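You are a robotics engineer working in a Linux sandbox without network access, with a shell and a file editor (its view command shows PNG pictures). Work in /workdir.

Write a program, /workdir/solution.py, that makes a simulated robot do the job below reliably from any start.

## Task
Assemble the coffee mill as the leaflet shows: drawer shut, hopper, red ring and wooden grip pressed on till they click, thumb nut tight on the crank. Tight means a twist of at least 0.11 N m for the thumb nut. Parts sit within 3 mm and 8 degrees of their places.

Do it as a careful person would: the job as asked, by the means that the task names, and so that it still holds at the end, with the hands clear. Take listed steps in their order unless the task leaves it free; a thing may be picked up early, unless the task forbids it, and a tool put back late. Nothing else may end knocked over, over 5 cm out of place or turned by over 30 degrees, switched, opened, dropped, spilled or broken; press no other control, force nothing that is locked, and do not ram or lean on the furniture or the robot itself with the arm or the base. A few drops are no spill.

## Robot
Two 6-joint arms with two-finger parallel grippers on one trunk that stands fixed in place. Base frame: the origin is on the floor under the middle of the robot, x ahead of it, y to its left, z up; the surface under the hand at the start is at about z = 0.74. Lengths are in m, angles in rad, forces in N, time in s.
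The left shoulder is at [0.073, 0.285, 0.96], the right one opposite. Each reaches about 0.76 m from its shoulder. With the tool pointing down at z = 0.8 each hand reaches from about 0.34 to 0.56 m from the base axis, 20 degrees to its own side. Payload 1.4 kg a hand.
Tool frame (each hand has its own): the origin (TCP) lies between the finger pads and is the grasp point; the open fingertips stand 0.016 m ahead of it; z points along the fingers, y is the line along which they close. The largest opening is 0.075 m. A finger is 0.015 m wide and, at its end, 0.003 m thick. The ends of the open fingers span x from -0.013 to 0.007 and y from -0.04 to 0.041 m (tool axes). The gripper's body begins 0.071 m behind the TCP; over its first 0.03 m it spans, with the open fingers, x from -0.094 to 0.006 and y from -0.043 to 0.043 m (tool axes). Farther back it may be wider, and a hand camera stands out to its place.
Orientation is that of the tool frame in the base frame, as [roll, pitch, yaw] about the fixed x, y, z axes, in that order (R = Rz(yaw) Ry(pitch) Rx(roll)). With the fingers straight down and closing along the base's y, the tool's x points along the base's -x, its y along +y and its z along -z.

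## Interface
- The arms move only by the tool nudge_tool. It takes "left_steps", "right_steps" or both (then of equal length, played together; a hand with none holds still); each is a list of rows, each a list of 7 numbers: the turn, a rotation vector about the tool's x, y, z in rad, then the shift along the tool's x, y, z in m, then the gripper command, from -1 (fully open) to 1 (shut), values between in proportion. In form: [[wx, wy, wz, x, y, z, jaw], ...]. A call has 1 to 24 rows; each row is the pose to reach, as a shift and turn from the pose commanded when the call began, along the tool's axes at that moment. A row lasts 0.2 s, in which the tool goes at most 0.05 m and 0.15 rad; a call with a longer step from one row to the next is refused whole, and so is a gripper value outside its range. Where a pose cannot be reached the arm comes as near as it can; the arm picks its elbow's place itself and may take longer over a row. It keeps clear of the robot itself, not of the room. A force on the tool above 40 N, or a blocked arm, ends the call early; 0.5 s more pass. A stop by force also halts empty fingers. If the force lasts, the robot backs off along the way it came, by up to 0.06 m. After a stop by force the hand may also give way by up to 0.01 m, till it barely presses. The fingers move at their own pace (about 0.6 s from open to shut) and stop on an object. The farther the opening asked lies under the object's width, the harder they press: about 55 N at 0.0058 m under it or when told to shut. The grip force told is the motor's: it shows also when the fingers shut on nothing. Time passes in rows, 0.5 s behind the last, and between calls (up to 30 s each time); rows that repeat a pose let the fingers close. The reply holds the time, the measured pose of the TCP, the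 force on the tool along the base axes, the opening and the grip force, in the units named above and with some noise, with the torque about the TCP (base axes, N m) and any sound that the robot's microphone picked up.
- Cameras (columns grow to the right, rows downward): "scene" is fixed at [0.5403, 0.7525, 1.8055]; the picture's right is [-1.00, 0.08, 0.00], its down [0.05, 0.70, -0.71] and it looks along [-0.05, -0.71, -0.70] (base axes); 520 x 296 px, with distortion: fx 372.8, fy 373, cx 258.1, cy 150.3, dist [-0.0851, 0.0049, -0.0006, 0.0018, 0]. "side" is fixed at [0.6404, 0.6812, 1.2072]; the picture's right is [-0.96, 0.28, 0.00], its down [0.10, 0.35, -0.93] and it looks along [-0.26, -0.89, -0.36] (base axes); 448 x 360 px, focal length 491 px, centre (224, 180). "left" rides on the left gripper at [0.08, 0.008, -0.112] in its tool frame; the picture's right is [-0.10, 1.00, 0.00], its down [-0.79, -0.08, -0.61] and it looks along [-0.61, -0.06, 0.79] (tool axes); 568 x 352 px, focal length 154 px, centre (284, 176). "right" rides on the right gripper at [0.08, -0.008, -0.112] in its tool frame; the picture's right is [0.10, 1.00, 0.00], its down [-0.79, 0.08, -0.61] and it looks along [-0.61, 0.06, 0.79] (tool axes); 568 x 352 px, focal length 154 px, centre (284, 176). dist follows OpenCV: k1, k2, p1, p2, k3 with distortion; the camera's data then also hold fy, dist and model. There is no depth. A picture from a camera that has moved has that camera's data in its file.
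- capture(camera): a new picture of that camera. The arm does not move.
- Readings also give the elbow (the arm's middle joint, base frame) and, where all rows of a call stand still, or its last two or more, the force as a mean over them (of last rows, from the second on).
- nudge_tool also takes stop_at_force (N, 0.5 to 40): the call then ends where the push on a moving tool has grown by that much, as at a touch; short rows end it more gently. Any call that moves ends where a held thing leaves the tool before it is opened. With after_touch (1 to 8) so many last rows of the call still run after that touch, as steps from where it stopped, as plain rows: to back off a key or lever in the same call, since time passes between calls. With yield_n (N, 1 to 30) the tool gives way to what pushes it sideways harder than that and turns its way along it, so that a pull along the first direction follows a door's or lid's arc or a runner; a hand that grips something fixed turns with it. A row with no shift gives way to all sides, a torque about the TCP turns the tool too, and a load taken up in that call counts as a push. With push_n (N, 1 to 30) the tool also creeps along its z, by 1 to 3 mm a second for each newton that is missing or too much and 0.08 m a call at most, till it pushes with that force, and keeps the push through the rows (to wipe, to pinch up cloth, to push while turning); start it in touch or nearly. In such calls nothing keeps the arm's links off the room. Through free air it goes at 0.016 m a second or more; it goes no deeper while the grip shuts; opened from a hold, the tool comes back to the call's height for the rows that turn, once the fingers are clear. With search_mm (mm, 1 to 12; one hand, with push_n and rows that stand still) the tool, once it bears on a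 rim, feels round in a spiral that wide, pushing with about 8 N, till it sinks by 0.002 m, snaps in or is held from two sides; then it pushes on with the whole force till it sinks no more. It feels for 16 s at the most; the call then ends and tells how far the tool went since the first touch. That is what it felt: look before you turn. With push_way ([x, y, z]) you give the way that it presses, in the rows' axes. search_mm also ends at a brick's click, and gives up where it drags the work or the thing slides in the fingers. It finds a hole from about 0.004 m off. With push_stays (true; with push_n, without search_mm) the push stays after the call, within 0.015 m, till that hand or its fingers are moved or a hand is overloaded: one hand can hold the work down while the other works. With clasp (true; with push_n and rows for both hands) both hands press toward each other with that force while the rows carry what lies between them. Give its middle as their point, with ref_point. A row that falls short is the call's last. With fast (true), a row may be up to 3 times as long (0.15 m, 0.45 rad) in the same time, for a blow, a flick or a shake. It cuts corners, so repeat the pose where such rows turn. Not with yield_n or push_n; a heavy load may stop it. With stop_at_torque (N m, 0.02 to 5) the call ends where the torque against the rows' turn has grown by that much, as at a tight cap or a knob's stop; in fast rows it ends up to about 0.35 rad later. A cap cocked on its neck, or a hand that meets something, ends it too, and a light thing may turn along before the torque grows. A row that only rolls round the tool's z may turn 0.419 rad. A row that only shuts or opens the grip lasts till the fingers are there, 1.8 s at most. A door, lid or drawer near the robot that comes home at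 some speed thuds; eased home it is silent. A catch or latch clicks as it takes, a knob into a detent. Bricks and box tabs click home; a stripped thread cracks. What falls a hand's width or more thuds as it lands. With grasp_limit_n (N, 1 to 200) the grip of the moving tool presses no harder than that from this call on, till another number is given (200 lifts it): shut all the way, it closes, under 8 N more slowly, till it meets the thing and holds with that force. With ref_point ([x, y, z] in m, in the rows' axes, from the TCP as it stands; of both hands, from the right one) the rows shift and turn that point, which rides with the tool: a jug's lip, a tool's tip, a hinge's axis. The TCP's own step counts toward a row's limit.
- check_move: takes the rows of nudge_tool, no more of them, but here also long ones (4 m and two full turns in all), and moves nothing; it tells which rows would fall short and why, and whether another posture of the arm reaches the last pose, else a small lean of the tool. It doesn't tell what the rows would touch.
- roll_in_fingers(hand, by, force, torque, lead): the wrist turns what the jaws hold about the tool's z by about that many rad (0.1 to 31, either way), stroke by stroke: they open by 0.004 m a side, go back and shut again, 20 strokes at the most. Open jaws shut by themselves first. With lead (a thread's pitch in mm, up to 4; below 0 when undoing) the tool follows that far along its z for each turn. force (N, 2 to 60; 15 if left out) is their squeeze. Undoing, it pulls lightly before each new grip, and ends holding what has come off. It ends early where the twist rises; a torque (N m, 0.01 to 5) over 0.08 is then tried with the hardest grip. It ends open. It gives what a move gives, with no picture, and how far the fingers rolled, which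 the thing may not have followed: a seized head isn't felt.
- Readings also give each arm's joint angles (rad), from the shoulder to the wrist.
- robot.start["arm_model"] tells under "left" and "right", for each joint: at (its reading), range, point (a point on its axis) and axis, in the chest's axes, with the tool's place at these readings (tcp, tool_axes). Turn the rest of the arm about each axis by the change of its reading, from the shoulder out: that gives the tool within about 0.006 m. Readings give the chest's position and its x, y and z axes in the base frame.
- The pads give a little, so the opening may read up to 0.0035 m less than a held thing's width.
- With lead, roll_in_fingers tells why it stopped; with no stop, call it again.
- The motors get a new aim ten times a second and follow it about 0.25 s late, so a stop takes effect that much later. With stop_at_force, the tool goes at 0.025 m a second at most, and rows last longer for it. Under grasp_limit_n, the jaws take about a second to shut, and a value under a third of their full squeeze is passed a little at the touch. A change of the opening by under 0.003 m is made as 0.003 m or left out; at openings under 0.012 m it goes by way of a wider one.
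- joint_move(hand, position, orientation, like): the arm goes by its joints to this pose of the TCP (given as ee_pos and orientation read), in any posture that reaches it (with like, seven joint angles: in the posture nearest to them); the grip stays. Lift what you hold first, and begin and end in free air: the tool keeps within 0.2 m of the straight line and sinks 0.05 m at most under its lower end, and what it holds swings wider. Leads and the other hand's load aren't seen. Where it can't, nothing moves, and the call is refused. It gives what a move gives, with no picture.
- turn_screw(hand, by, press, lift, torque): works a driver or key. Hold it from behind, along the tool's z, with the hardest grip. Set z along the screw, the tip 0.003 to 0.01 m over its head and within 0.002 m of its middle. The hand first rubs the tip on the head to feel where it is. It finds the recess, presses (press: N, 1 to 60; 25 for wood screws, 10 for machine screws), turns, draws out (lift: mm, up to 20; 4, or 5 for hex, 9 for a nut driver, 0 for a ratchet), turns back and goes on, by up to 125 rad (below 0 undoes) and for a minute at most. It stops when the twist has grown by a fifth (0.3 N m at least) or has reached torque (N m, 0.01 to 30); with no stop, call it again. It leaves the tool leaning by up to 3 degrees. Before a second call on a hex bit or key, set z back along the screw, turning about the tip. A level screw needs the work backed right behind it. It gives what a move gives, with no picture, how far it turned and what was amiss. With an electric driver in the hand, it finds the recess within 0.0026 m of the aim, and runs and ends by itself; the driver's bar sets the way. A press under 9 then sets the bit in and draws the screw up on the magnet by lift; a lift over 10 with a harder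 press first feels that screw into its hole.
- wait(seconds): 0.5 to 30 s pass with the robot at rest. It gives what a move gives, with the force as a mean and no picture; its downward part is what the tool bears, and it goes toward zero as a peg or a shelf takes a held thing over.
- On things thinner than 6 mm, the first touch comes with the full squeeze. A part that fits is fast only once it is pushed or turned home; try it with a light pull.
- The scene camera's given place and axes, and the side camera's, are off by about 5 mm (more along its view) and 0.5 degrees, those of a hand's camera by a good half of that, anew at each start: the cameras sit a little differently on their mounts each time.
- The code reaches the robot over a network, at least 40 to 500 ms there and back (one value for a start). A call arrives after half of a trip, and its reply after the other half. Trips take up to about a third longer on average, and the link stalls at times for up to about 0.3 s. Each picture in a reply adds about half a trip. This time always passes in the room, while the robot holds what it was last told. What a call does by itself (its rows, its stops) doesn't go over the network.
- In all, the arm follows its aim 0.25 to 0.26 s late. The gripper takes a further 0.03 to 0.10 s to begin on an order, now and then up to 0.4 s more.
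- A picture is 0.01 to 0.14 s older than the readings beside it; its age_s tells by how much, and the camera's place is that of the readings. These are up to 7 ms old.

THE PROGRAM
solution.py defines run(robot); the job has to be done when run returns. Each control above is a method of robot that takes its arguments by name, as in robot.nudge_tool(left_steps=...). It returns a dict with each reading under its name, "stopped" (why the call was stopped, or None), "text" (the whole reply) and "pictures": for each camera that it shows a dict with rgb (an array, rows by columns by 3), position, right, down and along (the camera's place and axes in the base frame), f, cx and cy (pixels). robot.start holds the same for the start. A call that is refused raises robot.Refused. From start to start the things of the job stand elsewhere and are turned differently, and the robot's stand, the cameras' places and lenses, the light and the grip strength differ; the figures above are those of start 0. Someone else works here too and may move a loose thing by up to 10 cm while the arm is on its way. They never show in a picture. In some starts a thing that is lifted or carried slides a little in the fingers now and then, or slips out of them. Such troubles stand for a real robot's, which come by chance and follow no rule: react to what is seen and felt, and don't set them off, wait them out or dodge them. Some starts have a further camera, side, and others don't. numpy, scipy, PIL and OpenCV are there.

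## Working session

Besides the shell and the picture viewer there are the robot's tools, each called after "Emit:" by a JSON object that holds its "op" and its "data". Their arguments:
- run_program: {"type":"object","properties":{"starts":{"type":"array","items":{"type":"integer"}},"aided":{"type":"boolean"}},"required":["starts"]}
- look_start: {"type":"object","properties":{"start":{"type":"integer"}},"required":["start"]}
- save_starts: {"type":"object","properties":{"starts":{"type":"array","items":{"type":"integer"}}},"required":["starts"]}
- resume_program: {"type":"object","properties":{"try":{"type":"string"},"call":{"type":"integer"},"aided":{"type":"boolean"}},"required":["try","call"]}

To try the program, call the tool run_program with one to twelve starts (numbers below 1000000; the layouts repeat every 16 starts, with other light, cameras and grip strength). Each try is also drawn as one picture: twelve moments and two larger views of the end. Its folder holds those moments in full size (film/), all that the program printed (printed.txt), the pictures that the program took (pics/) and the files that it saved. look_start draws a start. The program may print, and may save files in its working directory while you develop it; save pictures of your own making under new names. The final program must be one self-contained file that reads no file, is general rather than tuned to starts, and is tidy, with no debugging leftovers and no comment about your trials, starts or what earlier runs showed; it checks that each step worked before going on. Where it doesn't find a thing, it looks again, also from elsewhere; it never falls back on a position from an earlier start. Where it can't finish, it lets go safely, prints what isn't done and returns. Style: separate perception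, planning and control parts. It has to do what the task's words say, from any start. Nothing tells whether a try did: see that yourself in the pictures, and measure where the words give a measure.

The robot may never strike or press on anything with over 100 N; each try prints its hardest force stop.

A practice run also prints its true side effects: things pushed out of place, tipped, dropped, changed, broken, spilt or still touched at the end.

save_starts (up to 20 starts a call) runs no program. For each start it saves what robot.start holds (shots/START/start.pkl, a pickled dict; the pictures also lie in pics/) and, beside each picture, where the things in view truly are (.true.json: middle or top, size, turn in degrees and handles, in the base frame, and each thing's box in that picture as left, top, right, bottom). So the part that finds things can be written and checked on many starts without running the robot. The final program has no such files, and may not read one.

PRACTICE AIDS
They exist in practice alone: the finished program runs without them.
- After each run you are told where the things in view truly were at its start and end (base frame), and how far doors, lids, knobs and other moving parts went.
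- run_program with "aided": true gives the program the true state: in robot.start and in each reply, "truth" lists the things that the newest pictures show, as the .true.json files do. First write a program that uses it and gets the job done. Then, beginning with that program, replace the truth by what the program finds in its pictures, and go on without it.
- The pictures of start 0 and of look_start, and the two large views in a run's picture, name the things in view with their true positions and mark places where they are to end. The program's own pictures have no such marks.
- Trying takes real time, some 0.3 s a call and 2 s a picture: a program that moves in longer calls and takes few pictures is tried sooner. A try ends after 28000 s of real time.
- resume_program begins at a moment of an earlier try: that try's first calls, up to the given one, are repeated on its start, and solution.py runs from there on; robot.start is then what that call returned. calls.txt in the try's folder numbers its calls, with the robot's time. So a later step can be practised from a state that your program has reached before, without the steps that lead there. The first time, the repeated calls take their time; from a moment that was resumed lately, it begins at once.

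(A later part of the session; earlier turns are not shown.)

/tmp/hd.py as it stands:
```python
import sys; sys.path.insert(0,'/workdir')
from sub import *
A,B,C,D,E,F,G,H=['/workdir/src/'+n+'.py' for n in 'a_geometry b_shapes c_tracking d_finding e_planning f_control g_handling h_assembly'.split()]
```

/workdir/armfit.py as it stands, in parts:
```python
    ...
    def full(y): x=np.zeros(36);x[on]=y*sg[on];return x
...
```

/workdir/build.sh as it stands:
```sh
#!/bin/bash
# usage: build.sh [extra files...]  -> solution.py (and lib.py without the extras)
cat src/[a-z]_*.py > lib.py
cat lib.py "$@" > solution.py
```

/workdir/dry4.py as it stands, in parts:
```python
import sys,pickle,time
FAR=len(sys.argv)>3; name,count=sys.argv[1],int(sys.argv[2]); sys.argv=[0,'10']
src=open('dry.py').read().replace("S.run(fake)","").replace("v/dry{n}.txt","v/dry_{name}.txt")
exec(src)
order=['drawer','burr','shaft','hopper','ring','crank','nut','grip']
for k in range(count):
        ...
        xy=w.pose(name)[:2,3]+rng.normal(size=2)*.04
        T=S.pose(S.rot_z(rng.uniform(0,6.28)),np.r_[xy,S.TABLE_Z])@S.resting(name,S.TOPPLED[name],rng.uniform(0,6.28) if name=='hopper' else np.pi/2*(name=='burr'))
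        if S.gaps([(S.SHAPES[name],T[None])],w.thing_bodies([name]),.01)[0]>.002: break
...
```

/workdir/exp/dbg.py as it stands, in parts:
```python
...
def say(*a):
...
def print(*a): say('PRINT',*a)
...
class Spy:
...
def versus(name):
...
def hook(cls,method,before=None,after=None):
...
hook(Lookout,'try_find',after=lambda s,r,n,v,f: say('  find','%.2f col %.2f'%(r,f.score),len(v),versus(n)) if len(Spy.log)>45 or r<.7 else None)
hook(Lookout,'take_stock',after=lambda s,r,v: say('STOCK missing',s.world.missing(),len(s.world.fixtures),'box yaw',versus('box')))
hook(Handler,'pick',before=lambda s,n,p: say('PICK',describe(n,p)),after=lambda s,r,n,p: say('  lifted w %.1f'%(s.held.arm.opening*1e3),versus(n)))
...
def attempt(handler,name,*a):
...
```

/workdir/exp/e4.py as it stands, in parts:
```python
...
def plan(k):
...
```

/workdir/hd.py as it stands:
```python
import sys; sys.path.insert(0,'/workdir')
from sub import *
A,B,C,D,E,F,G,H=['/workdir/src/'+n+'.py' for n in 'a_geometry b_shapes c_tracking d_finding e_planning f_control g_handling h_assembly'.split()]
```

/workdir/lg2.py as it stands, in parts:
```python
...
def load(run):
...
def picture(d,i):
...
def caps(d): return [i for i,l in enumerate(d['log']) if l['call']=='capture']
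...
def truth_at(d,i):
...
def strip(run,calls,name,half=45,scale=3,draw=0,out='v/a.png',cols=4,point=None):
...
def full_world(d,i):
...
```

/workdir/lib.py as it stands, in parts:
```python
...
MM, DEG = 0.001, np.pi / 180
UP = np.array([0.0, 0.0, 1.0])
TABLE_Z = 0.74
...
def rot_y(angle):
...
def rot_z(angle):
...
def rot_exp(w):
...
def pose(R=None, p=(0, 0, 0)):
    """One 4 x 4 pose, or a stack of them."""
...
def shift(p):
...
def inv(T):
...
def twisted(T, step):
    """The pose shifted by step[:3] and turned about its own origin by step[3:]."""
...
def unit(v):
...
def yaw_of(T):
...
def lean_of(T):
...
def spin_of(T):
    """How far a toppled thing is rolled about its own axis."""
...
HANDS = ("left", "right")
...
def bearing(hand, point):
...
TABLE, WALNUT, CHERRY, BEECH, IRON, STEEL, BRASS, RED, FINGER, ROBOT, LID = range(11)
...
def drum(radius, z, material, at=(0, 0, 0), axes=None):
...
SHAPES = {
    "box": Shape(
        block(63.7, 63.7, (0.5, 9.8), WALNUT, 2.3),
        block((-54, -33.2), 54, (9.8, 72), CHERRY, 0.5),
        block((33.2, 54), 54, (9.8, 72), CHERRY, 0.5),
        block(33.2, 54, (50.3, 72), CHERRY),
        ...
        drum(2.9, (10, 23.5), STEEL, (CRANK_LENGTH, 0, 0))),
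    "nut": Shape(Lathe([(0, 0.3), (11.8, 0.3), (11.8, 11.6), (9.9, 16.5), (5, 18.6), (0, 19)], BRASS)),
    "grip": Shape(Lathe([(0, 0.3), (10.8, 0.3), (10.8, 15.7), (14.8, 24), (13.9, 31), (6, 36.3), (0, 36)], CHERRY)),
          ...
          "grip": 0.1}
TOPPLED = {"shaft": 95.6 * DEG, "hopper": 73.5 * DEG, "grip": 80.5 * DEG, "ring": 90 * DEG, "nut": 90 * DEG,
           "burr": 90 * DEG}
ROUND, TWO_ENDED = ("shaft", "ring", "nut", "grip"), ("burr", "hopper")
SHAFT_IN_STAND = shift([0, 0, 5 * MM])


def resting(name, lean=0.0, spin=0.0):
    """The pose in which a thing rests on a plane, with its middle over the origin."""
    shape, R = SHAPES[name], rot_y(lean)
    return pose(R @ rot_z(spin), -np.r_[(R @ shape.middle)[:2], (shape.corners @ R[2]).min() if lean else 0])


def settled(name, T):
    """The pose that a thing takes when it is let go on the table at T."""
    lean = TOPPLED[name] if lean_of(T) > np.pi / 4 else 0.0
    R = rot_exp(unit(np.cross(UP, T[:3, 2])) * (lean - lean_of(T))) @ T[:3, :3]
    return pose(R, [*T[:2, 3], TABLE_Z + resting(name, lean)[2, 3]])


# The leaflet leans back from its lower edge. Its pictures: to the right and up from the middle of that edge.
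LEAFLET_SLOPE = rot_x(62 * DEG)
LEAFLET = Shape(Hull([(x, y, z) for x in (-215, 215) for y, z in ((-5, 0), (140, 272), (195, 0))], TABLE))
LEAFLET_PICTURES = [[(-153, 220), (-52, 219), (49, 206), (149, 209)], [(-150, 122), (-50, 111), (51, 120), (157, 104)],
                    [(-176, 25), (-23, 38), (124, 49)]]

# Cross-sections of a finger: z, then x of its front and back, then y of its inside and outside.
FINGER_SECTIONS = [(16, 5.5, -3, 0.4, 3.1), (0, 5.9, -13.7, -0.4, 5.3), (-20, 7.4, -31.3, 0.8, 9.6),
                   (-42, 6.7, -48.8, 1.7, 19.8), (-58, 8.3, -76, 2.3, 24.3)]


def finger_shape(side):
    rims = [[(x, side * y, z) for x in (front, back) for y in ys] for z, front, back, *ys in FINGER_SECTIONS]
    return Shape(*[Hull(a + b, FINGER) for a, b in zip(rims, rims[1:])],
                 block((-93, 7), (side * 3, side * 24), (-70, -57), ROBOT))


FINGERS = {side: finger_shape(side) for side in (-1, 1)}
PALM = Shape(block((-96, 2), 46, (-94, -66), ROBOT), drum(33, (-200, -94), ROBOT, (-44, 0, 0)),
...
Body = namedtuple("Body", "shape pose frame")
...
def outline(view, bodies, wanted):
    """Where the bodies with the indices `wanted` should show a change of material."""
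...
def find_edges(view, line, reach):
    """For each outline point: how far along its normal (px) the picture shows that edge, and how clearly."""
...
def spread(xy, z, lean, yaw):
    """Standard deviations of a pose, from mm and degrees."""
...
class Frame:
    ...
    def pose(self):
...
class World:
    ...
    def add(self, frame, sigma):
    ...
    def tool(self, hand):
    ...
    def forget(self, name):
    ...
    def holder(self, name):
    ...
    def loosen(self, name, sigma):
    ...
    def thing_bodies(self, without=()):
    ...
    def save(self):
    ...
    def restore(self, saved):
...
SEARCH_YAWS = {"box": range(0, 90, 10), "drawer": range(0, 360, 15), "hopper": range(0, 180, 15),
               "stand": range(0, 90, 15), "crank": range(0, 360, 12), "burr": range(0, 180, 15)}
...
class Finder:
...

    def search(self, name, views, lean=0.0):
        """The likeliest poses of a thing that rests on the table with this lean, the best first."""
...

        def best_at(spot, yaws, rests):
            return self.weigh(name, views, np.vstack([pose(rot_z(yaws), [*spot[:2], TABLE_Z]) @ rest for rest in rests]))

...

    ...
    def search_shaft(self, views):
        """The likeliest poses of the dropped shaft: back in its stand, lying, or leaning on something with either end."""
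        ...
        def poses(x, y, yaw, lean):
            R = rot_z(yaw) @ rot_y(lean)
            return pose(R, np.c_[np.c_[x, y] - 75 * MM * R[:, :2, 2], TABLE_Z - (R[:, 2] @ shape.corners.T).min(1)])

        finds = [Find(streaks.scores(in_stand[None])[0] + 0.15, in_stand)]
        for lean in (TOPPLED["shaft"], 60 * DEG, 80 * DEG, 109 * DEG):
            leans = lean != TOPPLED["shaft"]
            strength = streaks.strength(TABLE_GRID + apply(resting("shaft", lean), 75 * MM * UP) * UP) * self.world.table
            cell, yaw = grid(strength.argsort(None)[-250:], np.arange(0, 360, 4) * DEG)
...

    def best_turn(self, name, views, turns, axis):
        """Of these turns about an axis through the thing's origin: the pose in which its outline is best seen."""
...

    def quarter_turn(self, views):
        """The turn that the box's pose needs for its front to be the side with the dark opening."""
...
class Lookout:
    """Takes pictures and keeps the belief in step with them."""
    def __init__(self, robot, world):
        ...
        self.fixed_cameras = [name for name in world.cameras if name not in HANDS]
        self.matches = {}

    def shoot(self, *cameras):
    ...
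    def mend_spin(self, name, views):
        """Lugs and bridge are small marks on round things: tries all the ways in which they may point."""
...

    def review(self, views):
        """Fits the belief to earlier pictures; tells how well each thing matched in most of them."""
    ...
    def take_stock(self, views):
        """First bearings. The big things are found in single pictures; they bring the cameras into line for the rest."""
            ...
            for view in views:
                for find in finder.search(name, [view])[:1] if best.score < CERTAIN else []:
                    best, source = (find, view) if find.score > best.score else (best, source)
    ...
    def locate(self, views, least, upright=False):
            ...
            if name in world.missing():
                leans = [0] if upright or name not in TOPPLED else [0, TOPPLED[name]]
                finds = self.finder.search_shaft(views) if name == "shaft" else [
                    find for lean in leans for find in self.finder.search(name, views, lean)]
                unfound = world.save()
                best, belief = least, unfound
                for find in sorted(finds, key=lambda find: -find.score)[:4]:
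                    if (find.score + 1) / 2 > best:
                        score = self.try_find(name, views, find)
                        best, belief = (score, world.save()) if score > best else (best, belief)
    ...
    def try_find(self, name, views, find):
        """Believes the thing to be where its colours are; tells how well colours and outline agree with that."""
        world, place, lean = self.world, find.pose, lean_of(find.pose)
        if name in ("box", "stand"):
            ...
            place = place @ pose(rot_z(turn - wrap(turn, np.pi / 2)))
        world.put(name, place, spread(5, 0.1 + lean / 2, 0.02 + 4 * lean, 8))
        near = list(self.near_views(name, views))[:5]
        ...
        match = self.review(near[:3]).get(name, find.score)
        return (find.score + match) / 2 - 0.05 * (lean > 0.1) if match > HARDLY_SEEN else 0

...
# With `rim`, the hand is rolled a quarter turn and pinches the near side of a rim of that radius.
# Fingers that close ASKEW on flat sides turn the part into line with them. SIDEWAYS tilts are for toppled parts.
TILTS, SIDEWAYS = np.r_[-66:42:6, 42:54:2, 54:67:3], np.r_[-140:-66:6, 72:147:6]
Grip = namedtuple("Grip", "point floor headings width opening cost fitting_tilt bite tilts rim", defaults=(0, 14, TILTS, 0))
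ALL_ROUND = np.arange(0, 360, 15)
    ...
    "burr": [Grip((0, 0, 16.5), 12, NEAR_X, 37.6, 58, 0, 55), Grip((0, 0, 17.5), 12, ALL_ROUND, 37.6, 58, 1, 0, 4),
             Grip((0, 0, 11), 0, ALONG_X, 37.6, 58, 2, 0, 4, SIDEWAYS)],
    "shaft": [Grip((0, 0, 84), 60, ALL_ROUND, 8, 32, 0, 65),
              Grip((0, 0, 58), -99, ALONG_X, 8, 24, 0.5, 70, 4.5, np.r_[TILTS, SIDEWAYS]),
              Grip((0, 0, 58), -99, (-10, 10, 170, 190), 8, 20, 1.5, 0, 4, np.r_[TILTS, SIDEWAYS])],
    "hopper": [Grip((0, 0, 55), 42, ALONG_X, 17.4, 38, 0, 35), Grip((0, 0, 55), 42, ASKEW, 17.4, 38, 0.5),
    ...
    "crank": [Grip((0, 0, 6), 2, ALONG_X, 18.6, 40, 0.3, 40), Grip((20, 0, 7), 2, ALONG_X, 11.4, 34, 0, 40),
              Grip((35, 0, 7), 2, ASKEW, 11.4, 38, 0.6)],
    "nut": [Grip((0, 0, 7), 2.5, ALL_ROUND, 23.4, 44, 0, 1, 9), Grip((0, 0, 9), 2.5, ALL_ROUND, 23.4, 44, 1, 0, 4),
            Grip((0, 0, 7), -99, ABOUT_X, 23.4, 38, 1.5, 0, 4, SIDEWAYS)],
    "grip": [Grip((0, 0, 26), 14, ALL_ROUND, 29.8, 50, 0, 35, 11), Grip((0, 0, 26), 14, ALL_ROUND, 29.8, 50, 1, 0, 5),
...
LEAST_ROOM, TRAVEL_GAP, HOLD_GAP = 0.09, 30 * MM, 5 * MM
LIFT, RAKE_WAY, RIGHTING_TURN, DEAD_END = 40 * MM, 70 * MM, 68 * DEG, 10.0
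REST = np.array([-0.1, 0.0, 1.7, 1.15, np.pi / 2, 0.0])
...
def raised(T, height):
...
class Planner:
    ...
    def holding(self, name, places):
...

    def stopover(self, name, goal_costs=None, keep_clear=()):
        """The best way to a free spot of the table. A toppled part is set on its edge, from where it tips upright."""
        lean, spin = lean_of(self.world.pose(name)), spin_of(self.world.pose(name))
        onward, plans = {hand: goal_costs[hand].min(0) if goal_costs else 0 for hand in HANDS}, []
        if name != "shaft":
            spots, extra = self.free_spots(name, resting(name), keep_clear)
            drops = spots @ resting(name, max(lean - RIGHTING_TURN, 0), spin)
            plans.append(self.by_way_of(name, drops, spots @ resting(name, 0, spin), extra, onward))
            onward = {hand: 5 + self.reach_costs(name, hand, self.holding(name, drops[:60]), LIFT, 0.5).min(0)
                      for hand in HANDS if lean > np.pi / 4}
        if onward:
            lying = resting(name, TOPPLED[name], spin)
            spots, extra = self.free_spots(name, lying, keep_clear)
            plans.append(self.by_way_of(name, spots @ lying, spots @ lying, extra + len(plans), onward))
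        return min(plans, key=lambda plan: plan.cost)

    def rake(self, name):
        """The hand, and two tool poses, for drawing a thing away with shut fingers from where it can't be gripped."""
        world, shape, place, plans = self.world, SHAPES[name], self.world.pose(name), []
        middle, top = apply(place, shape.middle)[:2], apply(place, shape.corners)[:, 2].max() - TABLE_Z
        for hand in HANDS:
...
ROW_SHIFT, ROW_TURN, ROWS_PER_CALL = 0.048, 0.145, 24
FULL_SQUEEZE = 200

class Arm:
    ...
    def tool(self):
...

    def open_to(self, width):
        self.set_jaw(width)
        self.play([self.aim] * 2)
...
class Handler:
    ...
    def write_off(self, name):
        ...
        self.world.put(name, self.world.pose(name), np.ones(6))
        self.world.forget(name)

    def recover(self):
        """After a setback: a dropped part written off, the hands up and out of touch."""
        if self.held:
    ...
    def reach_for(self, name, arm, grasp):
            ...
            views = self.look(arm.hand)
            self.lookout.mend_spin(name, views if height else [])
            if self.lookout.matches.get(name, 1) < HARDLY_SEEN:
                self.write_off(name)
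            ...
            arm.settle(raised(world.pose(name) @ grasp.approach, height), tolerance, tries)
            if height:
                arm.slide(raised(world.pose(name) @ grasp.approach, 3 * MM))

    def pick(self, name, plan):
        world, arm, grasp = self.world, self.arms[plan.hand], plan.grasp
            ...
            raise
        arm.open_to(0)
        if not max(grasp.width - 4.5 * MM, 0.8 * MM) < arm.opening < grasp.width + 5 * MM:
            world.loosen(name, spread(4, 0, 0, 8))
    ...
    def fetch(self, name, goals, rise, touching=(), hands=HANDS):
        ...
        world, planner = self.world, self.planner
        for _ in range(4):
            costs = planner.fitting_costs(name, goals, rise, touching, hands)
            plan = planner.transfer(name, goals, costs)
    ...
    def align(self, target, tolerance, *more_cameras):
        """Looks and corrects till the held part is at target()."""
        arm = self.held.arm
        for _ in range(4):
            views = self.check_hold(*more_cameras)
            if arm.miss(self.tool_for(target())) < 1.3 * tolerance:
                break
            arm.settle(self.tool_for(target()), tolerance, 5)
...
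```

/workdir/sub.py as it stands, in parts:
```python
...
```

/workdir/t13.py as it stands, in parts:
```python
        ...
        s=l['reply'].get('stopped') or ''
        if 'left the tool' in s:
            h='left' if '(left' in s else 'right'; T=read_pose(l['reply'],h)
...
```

```bash
cd /workdir && cat > /tmp/e.py <<'EOF'
from hd import *
between(B,'TOPPLED = {','# The leaflet leans back','''ROUND, TWO_ENDED = ("shaft", "ring", "nut", "grip"), ("burr", "hopper")
SHAFT_IN_STAND = shift([0, 0, 5 * MM])

# How parts come to rest when they fall over (degrees): the lean, the spins that look different,
# and the lean at which the part has to be let go to tip back to the rest before.
Rest = namedtuple("Rest", "lean spins tipping")
TOPPLED = {"shaft": [(95.6, [0], 0)], "hopper": [(73.5, [0, 45, 90, 135], 6)], "grip": [(80.5, [0], 12)],
           "ring": [(90, [0], 22)], "nut": [(90, [0], 22), (180, [0], 98)], "burr": [(90, [55, 90, 125], 22), (180, [0], 106)],
           "crank": [(90, [90, -90], 52), (170, [180], 76)]}
RESTS = {name: [Rest(*(np.multiply(angles, DEG) for angles in rest)) for rest in [(0, [0], 0), *TOPPLED.get(name, [])]]
         for name in SHAPES}


def nearest_rest(name, lean):
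    return min(RESTS[name], key=lambda rest: abs(rest.lean - lean))


def foot_height(name, R):
    """How high the origin is when the thing touches a plane with these axes."""
    return -(R[..., 2, :] @ SHAPES[name].corners.T).min(-1) * (lean_of(R) > 0.01)


def resting(name, lean=0.0, spin=0.0):
    """The pose in which a thing rests on a plane, with its middle over the origin."""
    R = rot_y(lean) @ rot_z(spin)
    return pose(R, (R @ SHAPES[name].middle) * [-1, -1, 0] + np.multiply.outer(foot_height(name, R), UP))


def settled(name, T):
    """The pose that a thing takes when it is let go on the table at T."""
    R = rot_exp(unit(np.cross(UP, T[:3, 2])) * (nearest_rest(name, lean_of(T)).lean - lean_of(T))) @ T[:3, :3]
    return pose(R, [*T[:2, 3], TABLE_Z + foot_height(name, R)])


''')
between(D,'''    def search(self, name, views, lean=0.0):''','''        def best_at(spot''','''    def search(self, name, views, rest):
        """The likeliest poses of a thing that rests on the table in this way, the best first."""
        shape = SHAPES[name]
        yaws = np.array(range(0, 360, 15) if np.sin(rest.lean) > 0.1 else SEARCH_YAWS.get(name, [0])) * DEG
        rests = resting(name, rest.lean, rest.spins)

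''')
sub(D,"np.vstack([pose(rot_z(yaws), [*spot[:2], TABLE_Z]) @ rest for rest in rests])","np.vstack([pose(rot_z(yaws), [*spot[:2], TABLE_Z]) @ T for T in rests])")
sub(D,"finder.search(name, [view])[:1]","finder.search(name, [view], RESTS[name][0])[:1]")
sub(D,"TABLE_Z - (R[:, 2] @ shape.corners.T).min(1)]",'TABLE_Z + foot_height("shaft", R)]')
sub(D,'''        for lean in (TOPPLED["shaft"], 60 * DEG, 80 * DEG, 109 * DEG):
            leans = lean != TOPPLED["shaft"]
''','''        for lean, leans in ((RESTS["shaft"][1].lean, False), (60 * DEG, True), (80 * DEG, True), (109 * DEG, True)):
''')
between(D,'''                leans = [0] if upright or name''','''                unfound = world.save()''','''                finds = self.finder.search_shaft(views) if name == "shaft" else [
                    find for rest in RESTS[name][:1 if upright else None] for find in self.finder.search(name, views, rest)]
''')
sub(D,"[:4]:\n                    if (find.score + 1)","[:5]:\n                    if (find.score + 1)")
sub(D,"world, place, lean = self.world, find.pose, lean_of(find.pose)","world, place, lean = self.world, find.pose, np.sin(lean_of(find.pose))")
sub(D,"spread(5, 0.1 + lean / 2, 0.02 + 4 * lean, 8)","spread(5, 0.1 + 0.8 * lean, 0.02 + 6 * lean, 8)")
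sub(D,"- 0.05 * (lean > 0.1) if","- 0.05 * (lean_of(place) > 0.1) if")
between(D,'''    def best_turn(self, name''','''    def quarter_turn''','''    def outline_scores(self, name, views, poses):
        """For each of these poses of a thing: how much of its outline is seen, less what is missed."""
        world, group = self.world, self.world.group(name)
        others, scores = world.thing_bodies(group), np.zeros(len(poses))
        for (k, T), view in itertools.product(enumerate(poses), views):
            bodies = [Body(SHAPES[part], T @ inv(world.pose(name)) @ world.pose(part), None) for part in group]
            line = outline(view, bodies + others + view.robot, range(len(group)))
            if len(line.pixels):
                offset, clarity = find_edges(view, line, np.full(len(line.pixels), 2.5))
                scores[k] += (clarity / (1 + (offset / 2) ** 2) - 0.25).sum()
        return scores

    def best_turn(self, name, views, turns, axis):
        """Of these turns about an axis through the thing's origin: the pose in which its outline is best seen."""
        poses = [twisted(self.world.pose(name), np.r_[0, 0, 0, turn * axis]) for turn in turns]
        scores = self.outline_scores(name, views, poses)
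        return poses[(scores + 0.5 * (np.roll(scores, 1) + np.roll(scores, -1))).argmax()]

''')
sub(E,"LIFT, RAKE_WAY, RIGHTING_TURN, DEAD_END = 40 * MM, 70 * MM, 68 * DEG, 10.0","LIFT, RAKE_WAY, DEAD_END = 40 * MM, 70 * MM, 10.0")
between(E,'''    def stopover(self, name''','''    def rake(self, name):''','''    def stopover(self, name, goal_costs=None, keep_clear=()):
        """The best way to a free spot of the table. A toppled part is set on its edge, from where it tips back."""
        place, plans = self.world.pose(name), []
        rest, spin = RESTS[name][1] if name == "shaft" else nearest_rest(name, lean_of(place)), spin_of(place)
        tipped = nearest_rest(name, rest.tipping).lean
        onward = {hand: goal_costs[hand].min(0) if goal_costs and not tipped else 0 for hand in HANDS}
        if name != "shaft":
            spots, extra = self.free_spots(name, resting(name), keep_clear)
            spins = self.random.choice(ALL_ROUND, len(spots)) * DEG if rest.lean == np.pi else spin
            drops = spots @ resting(name, rest.tipping, spins)
            plans.append(self.by_way_of(name, drops, spots @ resting(name, tipped, spins), extra, onward))
            onward = {hand: 5 + self.reach_costs(name, hand, self.holding(name, drops[:60]), LIFT, 0.5).min(0)
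                      for hand in HANDS if rest.lean}
        if onward:
            lying = resting(name, rest.lean, spin)
            spots, extra = self.free_spots(name, lying, keep_clear)
            plans.append(self.by_way_of(name, spots @ lying, spots @ lying, extra + len(plans), onward))
        return min(plans, key=lambda plan: plan.cost)

''')
sub(E,"SIDEWAYS tilts are for toppled parts.","SIDEWAYS and OVERTURNED tilts are for toppled parts.")
sub(E,"TILTS, SIDEWAYS = np.r_[-66:42:6, 42:54:2, 54:67:3], np.r_[-140:-66:6, 72:147:6]","TILTS, SIDEWAYS, OVERTURNED = np.r_[-66:42:6, 42:54:2, 54:67:3], np.r_[-140:-66:6, 72:147:6], np.r_[132:235:6]")
sub(E,"""Grip((0, 0, 11), 0, ALONG_X, 37.6, 58, 2, 0, 4, SIDEWAYS)],""","""Grip((0, 0, 12), 0, NEAR_X, 37.6, 58, 2, 0, 4, SIDEWAYS), Grip((0, 0, 5), -99, ALONG_Y, 51.2, 66, 2, 0, 4, SIDEWAYS),
             Grip((0, 0, 8), -99, NEAR_X, 37.6, 58, 2, 0, 4, OVERTURNED)],""")
sub(E,"""Grip((35, 0, 7), 2, ASKEW, 11.4, 38, 0.6)],""","""Grip((35, 0, 7), 2, ASKEW, 11.4, 38, 0.6), Grip((35, 0, 6.1), -99, NEAR_Y, 4.9, 18, 2, 0, 3, [90], 1),
              Grip((42, 0, 6), -99, ALONG_X, 11.4, 34, 2, 0, 4, OVERTURNED)],""")
sub(E,"""Grip((0, 0, 7), -99, ABOUT_X, 23.4, 38, 1.5, 0, 4, SIDEWAYS)],""","""Grip((0, 0, 7), -99, ABOUT_X, 23.4, 38, 1.5, 0, 4, SIDEWAYS),
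            Grip((0, 0, 6), -99, ALL_ROUND, 23.4, 38, 1.5, 0, 4, OVERTURNED)],""")
sub(E,"""              Grip((0, 0, 58), -99, ALONG_X, 8, 24, 0.5, 70, 4.5, np.r_[TILTS, SIDEWAYS]),
              Grip((0, 0, 58), -99, (-10""","""              *(Grip((0, 0, z), -99, ALONG_X, 8, 24, 0.5, 70, 4.5, np.r_[TILTS, SIDEWAYS]) for z in (58, 72)),
              Grip((0, 0, 62), -99, (-10""")
sub(G,"""        for _ in range(4):
            costs = planner.fitting_costs""","""        for _ in range(6):
            costs = planner.fitting_costs""")
# gentle grip
sub(F,'''    def open_to(self, width):
        self.set_jaw(width)''','''    def open_to(self, width, squeeze=FULL_SQUEEZE):
        self.set_jaw(width, squeeze)''')
sub(G,'''        arm.open_to(0)
        if not max(grasp.width''','''        arm.open_to(0, GENTLE_SQUEEZE if name in ROUND + TWO_ENDED and grasp.width > 15 * MM else FULL_SQUEEZE)
        if not max(grasp.width''')
sub(F,"FULL_SQUEEZE = 200","GENTLE_SQUEEZE, FULL_SQUEEZE = 15, 200")
sub(G,'''        arm = self.held.arm
        for _ in range(4):
            views = self.check_hold''','''        arm = self.held.arm
        if arm.squeeze < FULL_SQUEEZE:
            arm.open_to(0)
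        for _ in range(4):
            views = self.check_hold''')
s=open('dry4.py').read()
s=s.replace("FAR=len(sys.argv)>3;","FAR=0; RI=int(sys.argv[3]);")
s=s.replace("S.resting(name,S.TOPPLED[name],rng.uniform(0,6.28) if name=='hopper' else np.pi/2*(name=='burr'))","S.resting(name,S.RESTS[name][RI].lean,rng.uniform(0,6.28) if name=='hopper' else rng.uniform(.9,2.2) if name=='burr' else rng.choice(S.RESTS[name][RI].spins))")
s=s.replace("order=['drawer'","_st=S.settled\nS.settled=lambda nm,T: S.pose(S.rot_z(np.arctan2(T[1,1],T[0,1])-np.pi/2),[*T[:2,3],S.TABLE_Z]) if nm=='crank' and S.lean_of(T)<1.4 else _st(nm,T)\norder=['drawer'")
open('dry4.py','w').write(s)
EOF
python3 /tmp/e.py && ./build.sh exp/dbg.py && cat > d4.sh <<'EOF'
timeout 550 python3 dry4.py $@ 2>&1 | sed 's/ \[[^]]*\] d/ d/; s/reach .* gap [0-9]*//; s/axis //' | tail -12
EOF
chmod +x d4.sh; (./d4.sh burr 5 1; ./d4.sh burr 5 2; ./d4.sh nut 5 2) > v/1.txt & (./d4.sh crank 5 1; ./d4.sh crank 5 2; ./d4.sh shaft 4 1) > v/2.txt; wait; cat v/1.txt v/2.txt
```

```text
Still running in the background as job /tmp/bash_jobs.1000/f0d201bf984f (pid 9419).
```

```bash
cd /workdir && cat /tmp/bash_jobs.1000/f0d201bf984f/rc /tmp/bash_jobs.1000/f0d201bf984f/stderr; cat v/1.txt v/2.txt
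```

```text
0
burr 0 L13 d519 10  l11.1/90 l0.7/21 l0.0/0 OK 47s
burr 1 L7 d642 -25  r12.3/90 r1.0/21 r0.0/0 OK 37s
burr 2 L13 d509 42  l11.2/90 l0.7/21 l0.0/0 OK 40s
burr 3 L12 d381 -126  l11.2/90 l0.8/21 l0.0/0 OK 38s
burr 4 L11 d419 64  l3.4/21 l0.0/0 OK 18s
burr 0 L13 d519 10  l5.3/106 l1.1/21 l0.0/0 OK 39s
burr 1 L7 d642 -25  r6.1/106 r2.5/21 r0.1/0 OK 40s
burr 2 L13 d509 42  l5.2/106 l1.1/21 l0.1/0 OK 46s
burr 3 L12 d381 -126  l5.5/106 l7.5/90 l0.7/21 l0.0/0 OK 67s
burr 4 L11 d419 64  l5.6/106 l0.9/21 l0.0/0 OK 43s
nut 0 L13 d511 -24  r4.7/98 l2.1/21 r0.8/0 OK 41s
nut 1 L7 d496 10  r4.6/98 r1.7/21 r0.7/0 OK 35s
nut 2 L13 d477 6  r4.9/98 r1.4/21 r0.5/0 OK 40s
nut 3 L12 d479 -169  r4.9/98 r2.0/21 r0.9/0 OK 40s
nut 4 L11 d341 8  r5.2/98 r1.6/21 r0.8/0 OK 37s
crank 0 L13 d362 27  l6.4/52 l0.1/0 OK 3s
crank 1 L7 d510 -23  r7.1/52 r0.1/0 OK 4s
crank 2 L13 d366 62  l6.4/52 l0.1/0 OK 3s
crank 3 L12 d252 150  r16.1/90 r6.3/52 r0.1/0 OK 6s
crank 4 L11 d505 -7  r6.8/52 r0.5/0 OK 3s
crank 0 L13 d362 27  l15.7/169 l6.2/76 l0.2/0 OK 8s
crank 1 L7 d510 -23  r15.9/169 r6.3/76 r0.1/0 OK 6s
crank 2 L13 d366 62  l6.7/76 l0.1/0 OK 3s
crank 3 L12 d252 150  !the cran !the cran !the cran !the cran !the cran 26s
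crank 4 L11 d505 -7  r15.8/169 l7.9/76 l0.4/0 OK 7s
shaft 0 L13 d553 -164  l8.5/0 OK 1s
shaft 1 L7 d725 -38  RAKE l t66 z21 !no grasp l10.0/95 r6.4/0 OK 12s
shaft 2 L13 d667 54  RAKE l t55 z15 !no grasp RAKE l t33 z9 !no grasp l8.0/95 l6.0/0 OK 17s
shaft 3 L12 d474 -136  l8.8/0 OK 1s
```

```bash
cd /workdir && cat > /tmp/e.py <<'EOF'
from hd import *
sub(D,'''    def review(self, views):''','''    def mend_flip(self, name, views):
        """A part that has fallen may look much the same upside down: tries both ways up."""
        world, place = self.world, self.world.pose(name)
        if name in self.fallen and RESTS[name][-1].lean == np.pi and np.sin(lean_of(place)) < 0.2:
            untried, beliefs = world.save(), {}
            for lean in (0, np.pi):
                world.restore(untried)
                world.things[name].value = pose(rot_z(yaw_of(place)), [*place[:2, 3], TABLE_Z]) @ resting(name, lean)
                world.loosen(name, spread(2, 0, 0, 5))
                self.review(views)
                self.mend_spin(name, views)
                beliefs[self.finder.outline_scores(name, views, [world.pose(name)])[0]] = world.save()
            self.last = list(beliefs)
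            world.restore(beliefs[max(beliefs)])

    def review(self, views):''')
sub(D,"        self.matches = {}\n","        self.matches, self.fallen = {}, set()\n")
sub(G,'''            self.lookout.mend_spin(name, views if height else [])
''','''            if height:
                self.lookout.mend_spin(name, views)
                self.lookout.mend_flip(name, views)
''')
sub(G,'''        self.world.forget(name)

    def recover''','''        self.world.forget(name)
        self.lookout.fallen.add(name)

    def recover''')
EOF
python3 /tmp/e.py && ./build.sh exp/dbg.py && cat > t15.py <<'EOF'
import sys,glob,re
from lg2 import *
out={'burr':[],'nut':[]}
for r in sorted(glob.glob('runs/'+sys.argv[1])):
    d=load(r[5:])
    for l in open(r+'/out.txt'):
        m=re.match(r'\s*(\d+) PICK (burr|nut) (\w+)',l)
        if not m: continue
        n=m[2]; cs=[i for i in caps(d) if int(m[1])<=i<int(m[1])+9 and picture(d,i)[0]==m[3]][:1]
        for i in cs:
            w=full_world(d,i)
            if w.holder(n) or n not in w.known: continue
            L=Lookout(None,w); vs=[view(d,i)]; w.loosen(n,spread(1,0,0,.5)); L.review(vs); L.fallen={n}; L.last=[0,0]; L.mend_flip(n,vs)
            out[n].append('%s:%.0f/%.0f'%(truth_at(d,i)[n]['tilt'],*L.last))
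for n in out: print(n,*out[n])
EOF
python3 t15.py '02[012]_*'
```

```text
burr 0:66/53 0:66/54 0:67/55 0:62/54 0:57/53 0:50/46 0:41/37 0:54/46 0:39/36 0:46/39 0:45/37 0:50/44 0:54/46 0:67/55 0:52/41 0:39/35 0:48/42 0:53/46 0:33/28 0:-23/-24 0:51/43 0:47/41 0:36/31 0:41/33 0:50/41 0:59/50 0:57/48 0:41/35 180:39/46 180:-24/-25 180:39/43 0:42/38 0:60/50
nut 0:26/25 0:28/25 0:24/26 0:28/24 0:25/23 0:26/24 0:30/26 0:25/24 0:28/27 0:21/19 0:27/25 0:24/21 0:24/25 0:25/23 86:0/0 86:0/0 0:24/22
```

```bash
cd /workdir && cat > /tmp/e.py <<'EOF'
from hd import *
sub(D,"            for lean in (0, np.pi):\n                world.restore(untried)","            for lean, handicap in ((0, 0), (np.pi, 2)):\n                world.restore(untried)")
sub(D,"[world.pose(name)])[0]] = world.save()","[world.pose(name)])[0] - handicap] = world.save()")
sub(B,"(5, 18.6), (0, 19)], BRASS)),","(5, 18.6), (0, 19)], BRASS),\n                 drum(3, (0.2, 1), IRON)),")
sub('exp/dbg.py',"hook(Lookout,'take_stock'","hook(Lookout,'mend_flip',before=lambda s,*a: setattr(s,'last',None),after=lambda s,r,n,v: s.last and say('  flip',np.array(s.last),versus(n)))\nhook(Lookout,'take_stock'")
EOF
python3 /tmp/e.py && cat > exp/topple.py <<'EOF'

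# ---------------------------------------------------------------- practice of righting (development only)
def topple(s,name,lean,spin,h):
    P=s.planner
    if lean is None:
        costs=P.fitting_costs(name,s.world.pose('box')[None]@shift([0,0,.06]),.06,['box']); plan=P.transfer(name,s.world.pose('box')[None],costs)
        s.pick(name,plan); arm=s.held.arm
        if h: arm.slide(shift(-h*rot_z(bearing(arm.hand,arm.tool[:3,3]))[:,0])@arm.tool)
        else: arm.slide(shift([.006,.006,-.012])@arm.tool)
        arm.open_to(.06); arm.play([arm.aim]*4); s.held=None; arm.load=0.
    else:
        if spin is None: spin=spin_of(s.world.pose(name))/DEG
        for k in range(3):
            spots,extra=P.free_spots(name,resting(name),[(BOX_ROOM,s.world.pose('box'))])
            drops=raised(spots@resting(name,lean*DEG,spin*DEG),h)
            plan=P.by_way_of(name,drops,drops,extra,{x:0 for x in HANDS})
            if np.isfinite(plan.cost): break
        else: return say('CANNOT TOPPLE',name)
        s.pick(name,plan)
        try: s.set_down(plan.goal)
        except Setback:
            if s.held: raise
    s.write_off(name); s.recover(); s.lookout.shoot('scene'); say('DROPPED',versus(name)); s.find_missing()
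def right(s,name):
    s.fetch(name,s.world.pose('box')@pose(rot_z(ALL_ROUND[::6]*DEG),[0,0,.06 if name=='shaft' else .12]),.04,['box'])
    s.carry(raised(s.world.pose('box'),.13)@pose(rot_z(yaw_of(s.world.pose(name))-yaw_of(s.world.pose('box'))))) if 0 else None
    say('RIGHTED',versus(name))
    s.move(name,s.planner.stopover(name,None,[(BOX_ROOM,s.world.pose('box'))]))
CASES=[('nut',[(82,0,0),(162,None,0)]),('burr',[(76,60,0),(158,None,0)]),('crank',[(104,180,0)]),('crank',[(72,90,.02)]),('shaft',[(None,0,0)]),]
def _run(robot):
    troubles=(Setback,robot.Refused); s=Handler(robot); a=Assembly(s); s.take_stock()
    attempt(s,'stand','box',a.stand_box,troubles)
    far=int(Spy.truth['stand']['centre'][0]*1e3)%2*.08
    for name,seq in CASES:
        for lean,spin,h in seq: attempt(s,'topple',name,lambda: topple(s,name,lean,spin,far if lean is None else h),troubles)
        if not attempt(s,'right '+name,name,lambda: right(s,name),troubles): let_go(s,troubles); s.world.known.add(name)
    let_go(s,troubles)
ATTEMPTS=5
EOF
./build.sh exp/dbg.py exp/topple.py && python3 -c "import solution"
```

```text
(no output)
```

Emit:
{"op": "run_program", "data": {"starts": [3,8,9,13], "aided": true}}

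```text
start 3: the program ran to its end; ended at 1160 s after 559 calls; force stops 0; side effects: mill crank on the floor; mill shaft is still touched; picture: runs/025_start3/film.png
truly, at the start (base frame, m): mill box middle [0.625, 0.231, 0.788], turned 75.0 degrees; grounds drawer middle [0.351, 0.198, 0.762], turned -172.0 degrees; ring burr middle [0.456, 0.451, 0.75], turned 19.0 degrees; burr shaft middle [0.583, 0.477, 0.807], turned -115.0 degrees; crank middle [0.377, 0.06, 0.752], turned 30.0 degrees; bean hopper middle [0.759, -0.063, 0.77], turned 65.0 degrees; grind ring middle [0.525, 0.369, 0.747], turned -7.0 degrees; thumb nut middle [0.537, -0.051, 0.749], turned -166.0 degrees; wooden grip middle [0.513, -0.191, 0.758], turned -34.0 degrees
truly, at the end (base frame, m): mill box middle [0.303, -0.055, 0.788], turned 45.0 degrees; grounds drawer middle [0.351, 0.198, 0.762], turned -172.0 degrees; ring burr middle [0.422, 0.386, 0.75], turned -160.0 degrees; burr shaft middle [0.411, 0.433, 1.002], turned -75.0 degrees; bean hopper middle [0.759, -0.063, 0.77], turned 65.0 degrees; grind ring middle [0.525, 0.369, 0.747], turned -7.0 degrees; thumb nut middle [0.425, -0.183, 0.749], turned -46.0 degrees; wooden grip middle [0.513, -0.191, 0.758], turned -34.0 degrees; shaft block middle [0.582, 0.475, 0.751], turned -115.0 degrees

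start 8: the program ran to its end; ended at 2015 s after 801 calls; force stops 1, the hardest at 54 N; side effects: mill shaft is still touched; picture: runs/025_start8/film.png
truly, at the start (base frame, m): mill box middle [0.637, 0.136, 0.788], turned 117.0 degrees; grounds drawer middle [0.378, 0.17, 0.762], turned -179.0 degrees; ring burr middle [0.417, 0.397, 0.75], turned -132.0 degrees; burr shaft middle [0.67, 0.292, 0.807], turned -82.0 degrees; crank middle [0.379, -0.004, 0.752], turned 103.0 degrees; bean hopper middle [0.515, -0.042, 0.77], turned -45.0 degrees; grind ring middle [0.509, 0.159, 0.747], turned 137.0 degrees; thumb nut middle [0.609, -0.173, 0.749], turned -37.0 degrees; wooden grip middle [0.391, -0.12, 0.758], turned 161.0 degrees; shaft block middle [0.67, 0.292, 0.751], turned -82.0 degrees
truly, at the end (base frame, m): mill box middle [0.303, 0.001, 0.788], turned 150.0 degrees; grounds drawer middle [0.378, 0.17, 0.762], turned -179.0 degrees; ring burr middle [0.309, 0.392, 0.759], turned -89.0 degrees; burr shaft middle [0.672, 0.29, 0.876], turned -82.0 degrees; crank middle [0.392, -0.246, 0.752], turned 3.0 degrees; bean hopper middle [0.511, -0.045, 0.77], turned -44.0 degrees; grind ring middle [0.509, 0.159, 0.747], turned 137.0 degrees; thumb nut middle [0.361, -0.388, 0.751], turned -85.0 degrees; wooden grip middle [0.391, -0.12, 0.758], turned 161.0 degrees; shaft block middle [0.665, 0.291, 0.751], turned -82.0 degrees; leaflet middle [0.887, 0.178, 0.873], turned -84.0 degrees

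start 9: the program ran to its end; ended at 898 s after 369 calls; force stops 0; side effects: mill shaft is still touched; picture: runs/025_start9/film.png
truly, at the start (base frame, m): mill box middle [0.539, 0.009, 0.788], turned 121.0 degrees; grounds drawer middle [0.502, 0.298, 0.762], turned -49.0 degrees; ring burr middle [0.671, 0.034, 0.75], turned 177.0 degrees; burr shaft middle [0.522, 0.175, 0.807], turned -59.0 degrees; crank middle [0.585, -0.373, 0.752], turned -86.0 degrees; bean hopper middle [0.515, -0.228, 0.77], turned -59.0 degrees; grind ring middle [0.348, -0.022, 0.747], turned -157.0 degrees; thumb nut middle [0.537, -0.352, 0.749], turned 48.0 degrees; wooden grip middle [0.334, -0.178, 0.758], turned -51.0 degrees; shaft block middle [0.522, 0.175, 0.751], turned -59.0 degrees
truly, at the end (base frame, m): mill box middle [0.308, 0.071, 0.788], turned 120.0 degrees; grounds drawer middle [0.502, 0.298, 0.762], turned -49.0 degrees; ring burr middle [0.428, -0.122, 0.75], turned 149.0 degrees; burr shaft middle [0.523, 0.177, 0.94], turned -59.0 degrees; crank middle [0.458, -0.513, 0.752], turned -30.0 degrees; bean hopper middle [0.515, -0.228, 0.77], turned -59.0 degrees; grind ring middle [0.348, -0.022, 0.747], turned -157.0 degrees; thumb nut middle [0.367, -0.421, 0.749], turned 46.0 degrees; wooden grip middle [0.334, -0.178, 0.758], turned -51.0 degrees; shaft block middle [0.519, 0.178, 0.751], turned -58.0 degrees; leaflet middle [0.835, -0.077, 0.873], turned -92.0 degrees

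start 13: the program ran to its end; ended at 1225 s after 598 calls; force stops 0; side effects: none; picture: runs/025_start13/film.png
truly, at the start (base frame, m): mill box middle [0.519, 0.11, 0.788], turned 169.0 degrees; grounds drawer middle [0.34, 0.264, 0.762], turned 46.0 degrees; ring burr middle [0.583, 0.235, 0.75], turned -73.0 degrees; burr shaft middle [0.637, 0.408, 0.807], turned -95.0 degrees; crank middle [0.377, 0.119, 0.752], turned -138.0 degrees; bean hopper middle [0.668, 0.123, 0.77], turned 104.0 degrees; grind ring middle [0.643, -0.056, 0.747], turned -44.0 degrees; thumb nut middle [0.507, -0.069, 0.749], turned -52.0 degrees; wooden grip middle [0.361, 0.035, 0.758], turned -39.0 degrees; shaft block middle [0.637, 0.408, 0.751], turned -95.0 degrees
truly, at the end (base frame, m): mill box middle [0.301, -0.056, 0.788], turned 60.0 degrees; grounds drawer middle [0.34, 0.264, 0.762], turned 46.0 degrees; ring burr middle [0.508, 0.291, 0.75], turned -121.0 degrees; burr shaft middle [0.242, 0.476, 0.748], turned -29.0 degrees; crank middle [0.51, 0.142, 0.752], turned -180.0 degrees; bean hopper middle [0.668, 0.123, 0.77], turned 104.0 degrees; grind ring middle [0.643, -0.056, 0.747], turned -44.0 degrees; thumb nut middle [0.506, -0.186, 0.749], turned -150.0 degrees; wooden grip middle [0.361, 0.035, 0.758], turned -39.0 degrees; shaft block middle [0.634, 0.407, 0.751], turned -95.0 degrees
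```

```bash
cd /workdir && cat > c.py <<'EOF'
# c.py RUN [from] [to]: very compact story of a run
import sys,re,glob
a=int(sys.argv[2]) if len(sys.argv)>2 else 0; b=int(sys.argv[3]) if len(sys.argv)>3 else 9999
for d in sorted(glob.glob('runs/'+sys.argv[1])):
    o=[]
    for l in open(d+'/out.txt'):
        m=re.match(r'\s*(\d+) +(.*)',l)
        if not m:
            if 'Error' in l: o.append(l.strip())
            continue
        n,s=int(m[1]),m[2]
        if not a<=n<=b: continue
        t=re.search(r'tilt (\d+/\d+)',s); t=t[1] if t else ''; w=s.split(); x=None
        if w[0]=='PICK': x='%d P %s %s%s'%(n,w[1][:3],w[2][0],w[4])
        elif w[0]=='find' and float(w[1])>=.6: x='f%s %s'%(w[1][1:],t)
        elif w[0]=='flip': x='flip'+re.sub(' +',' ',re.search(r'\[.*?\]',s)[0])+t
        elif w[0] in('DROPPED','RIGHTED'): x='%s %s'%(w[0][:4],t)+'\n'*(w[0]=='RIGHTED')
        elif w[0]=='PRINT': x='%d !'%n+('SLIP' if 'left the tool' in s else s.split(': ',1)[-1].replace('the ','')[:34])
        elif w[0]=='CANNOT': x=s
        elif w[0]=='>>' and 'heard' in s and 'snap' not in s: x='%d '%n+s[s.index('heard'):][:22]
        if x and (not o or x.split()[1:]!=o[-1].split()[1:]): o.append(x)
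    print('==',d[5:]); print(' | '.join(o))
EOF
python3 c.py '025_*' 45
```

```text
== 025_start13
CANNOT TOPPLE nut | 47 P nut r0.7 | f.94 0/0 | 54 !nut isn't where it was | 56 P nut r0.7 | RIGH 0/0
 | 72 P nut r0.2 | 81 P bur l1.3 | DROP 90/90 | f.62 0/90 | f.71 90/90 | f.64 180/90 | 147 P bur l7.0 | DROP 180/0 | f.65 0/0 | 176 P bur l0.0 | flip[40. 31.9]0/0 | RIGH 1/0
 | 187 P bur l0.1 | 188 !SLIP | f.91 0/0 | 196 P bur l0.0 | flip[35.7 27.4]0/0 | RIGH 1/0
 | 208 P bur l0.1 | 217 P cra l5.1 | f.78 170/170 | 248 P cra l6.4 | f.87 0/0 | 271 !crank isn't where it was | 273 P cra l0.3 | RIGH 1/0
 | 284 P cra l0.2 | 293 P cra l1.8 | DROP 90/90 | f.89 92/90 | 322 P cra l14.4 | 343 P cra l6.2 | 406 P cra l6.3 | 434 !fingers didn't get crank | 437 P cra l6.2 | 448 !fingers didn't get crank | 451 P cra l7.0 | 460 !crank isn't where it was | f.93 0/0 | 466 P cra l0.1 | RIGH 1/0
 | 477 P cra l0.2 | 486 P sha l6.4 | DROP 0/96 | f.68 94/96 | f.68 96/96 | f.61 103/96 | f.72 95/96 | 547 !no grasp for shaft where it was | f.77 95/95 | 554 P sha l8.1 | 577 P sha l6.2 | RIGH 95/95
 | 588 P sha l2.2
== 025_start3
CANNOT TOPPLE nut | 53 P nut r1.4 | RIGH 0/0
 | 68 P nut r0.3 | 77 P bur l1.1 | DROP 90/90 | 137 P bur l6.7 | 140 !burr isn't as it was | 142 P bur l6.6 | 145 !burr isn't as it was | 147 P bur l6.6 | 150 !burr isn't as it was | 152 P bur l6.6 | 155 !burr isn't as it was | 157 P bur l6.6 | DROP 180/0 | f.78 0/0 | f.75 180/0 | 184 P bur l0.0 | flip[47.6 40.5]0/0 | RIGH 1/0
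 | 195 P bur l0.1 | CANNOT TOPPLE crank | 203 P cra r0.1 | RIGH 0/1
 | 215 P cra r0.5 | 225 P cra r1.8 | 240 heard: thud | DROP 90/0 | f.63 0/0 | 320 !not found: crank | f.64 0/0 | 425 !not found: crank | 460 P sha l2.1 | DROP 1/96 | f.60 92/96 | f.77 93/96 | 523 !no grasp for shaft where it was | f.78 95/95 | 530 P sha l8.6 | RIGH 93/95
 | 541 !no grasp for shaft where it was | 543 P sha l7.2 | RIGH 93/94
 | 543 !no grasp for shaft where it was | 545 P sha l7.2 | RIGH 93/94
 | 545 !no grasp for shaft where it was | 547 P sha l7.2 | RIGH 93/94
 | 547 !no grasp for shaft where it was
== 025_start8
51 P box l0.5 | f.89 0/0 | 57 !box isn't where it was | 59 P box l0.4 | 73 !no free path for left arm | 75 P box l0.3 | 76 !SLIP | f.89 0/0 | 84 P box l0.3 | 107 P nut r1.9 | DROP 90/86 | f.88 86/86 | f.89 0/86 | f.76 180/86 | CANNOT TOPPLE nut | 138 P nut r0.3 | flip[18.9 18.7]0/86 | RIGH 0/87
 | 148 P nut r0.3 | 157 P bur l1.1 | 168 !SLIP | f.60 0/0 | 182 P bur l1.1 | flip[56.9 43.9]0/0 | DROP 90/90 | f.62 0/90 | f.63 180/90 | f.60 0/90 | f.60 180/90 | f.60 0/90 | 281 !not found: burr | f.60 93/90 | 357 P bur l6.7 | 360 !burr isn't as it was | 362 P bur l6.6 | 368 !burr isn't where it was | 408 !not found: burr | f.63 180/90 | 522 !not found: burr | f.71 89/90 | 534 P bur l0.7 | 537 !burr isn't as it was | 539 P bur l0.8 | 542 !burr isn't as it was | CANNOT TOPPLE crank | 543 P cra r0.0 | RIGH 0/0
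 | 554 P cra r0.1 | 562 P cra r1.8 | 573 !SLIP | f.87 91/90 | f.79 0/90 | CANNOT TOPPLE crank | 583 P cra r14.6 | 607 P cra r6.2 | 657 !fingers didn't get crank | 660 P cra r6.7 | 670 !fingers didn't get crank | 673 P cra r8.3 | 680 !fingers didn't get crank | 683 P cra r8.6 | 692 !fingers didn't get crank | 695 P cra r10.2 | 704 !fingers didn't get crank | 705 P sha linf | 707 !stopped in row 13 (left hand): for | 710 P sha linf | 722 !fingers didn't get shaft | 725 P sha linf | 737 !fingers didn't get shaft | 740 P sha linf | 752 !fingers didn't get shaft | 755 P sha linf | 767 !fingers didn't get shaft | 767 P sha l2.0 | RIGH 1/0
 | 781 !no grasp for shaft where it was | 783 P sha l1.7 | RIGH 1/0
 | 783 !no grasp for shaft where it was | 785 P sha l1.7 | RIGH 2/0
 | 785 !no grasp for shaft where it was | 787 P sha l1.7 | RIGH 2/0
 | 787 !no grasp for shaft where it was | 789 P sha l1.7 | RIGH 2/0
 | 789 !no grasp for shaft where it was
== 025_start9
51 P nut r1.7 | DROP 90/86 | f.89 89/86 | f.73 0/86 | f.77 180/86 | 79 P nut l7.6 | 81 !no free path for left arm | 82 P nut l8.6 | 83 !no free path for left arm | 84 P nut l9.6 | 85 !no free path for left arm | 86 P nut l10.5 | 87 !no free path for left arm | 88 P nut l11.6 | 89 !no free path for left arm | 89 P nut r1.6 | 110 P nut r0.7 | flip[26.3 17.3]0/0 | RIGH 0/0
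 | 120 P nut r0.2 | 128 P bur l2.0 | DROP 90/90 | f.70 91/90 | CANNOT TOPPLE burr | 197 P bur r1.0 | 219 P bur r0.0 | flip[52. 45.2]0/0 | RIGH 2/0
 | 230 P bur r0.1 | CANNOT TOPPLE crank | 239 P cra r0.8 | RIGH 0/0
 | 252 P cra r0.1 | 262 P cra r1.5 | f.67 80/0 | f.89 0/0 | f.64 80/0 | f.88 0/0 | f.73 80/0 | f.92 0/0 | f.69 170/0 | 293 P cra r0.2 | RIGH 0/0
 | 304 P cra r0.1 | 313 P sha l0.3 | DROP 0/0 | 337 P sha l0.0 | RIGH 1/1
 | 349 !no grasp for shaft where it was | 351 P sha l0.0 | RIGH 1/0
 | 351 !no grasp for shaft where it was | 353 P sha l0.0 | RIGH 1/0
 | 353 !no grasp for shaft where it was | 355 P sha l0.0 | RIGH 1/0
 | 355 !no grasp for shaft where it was | 357 P sha l0.0 | RIGH 1/0
 | 357 !no grasp for shaft where it was
```

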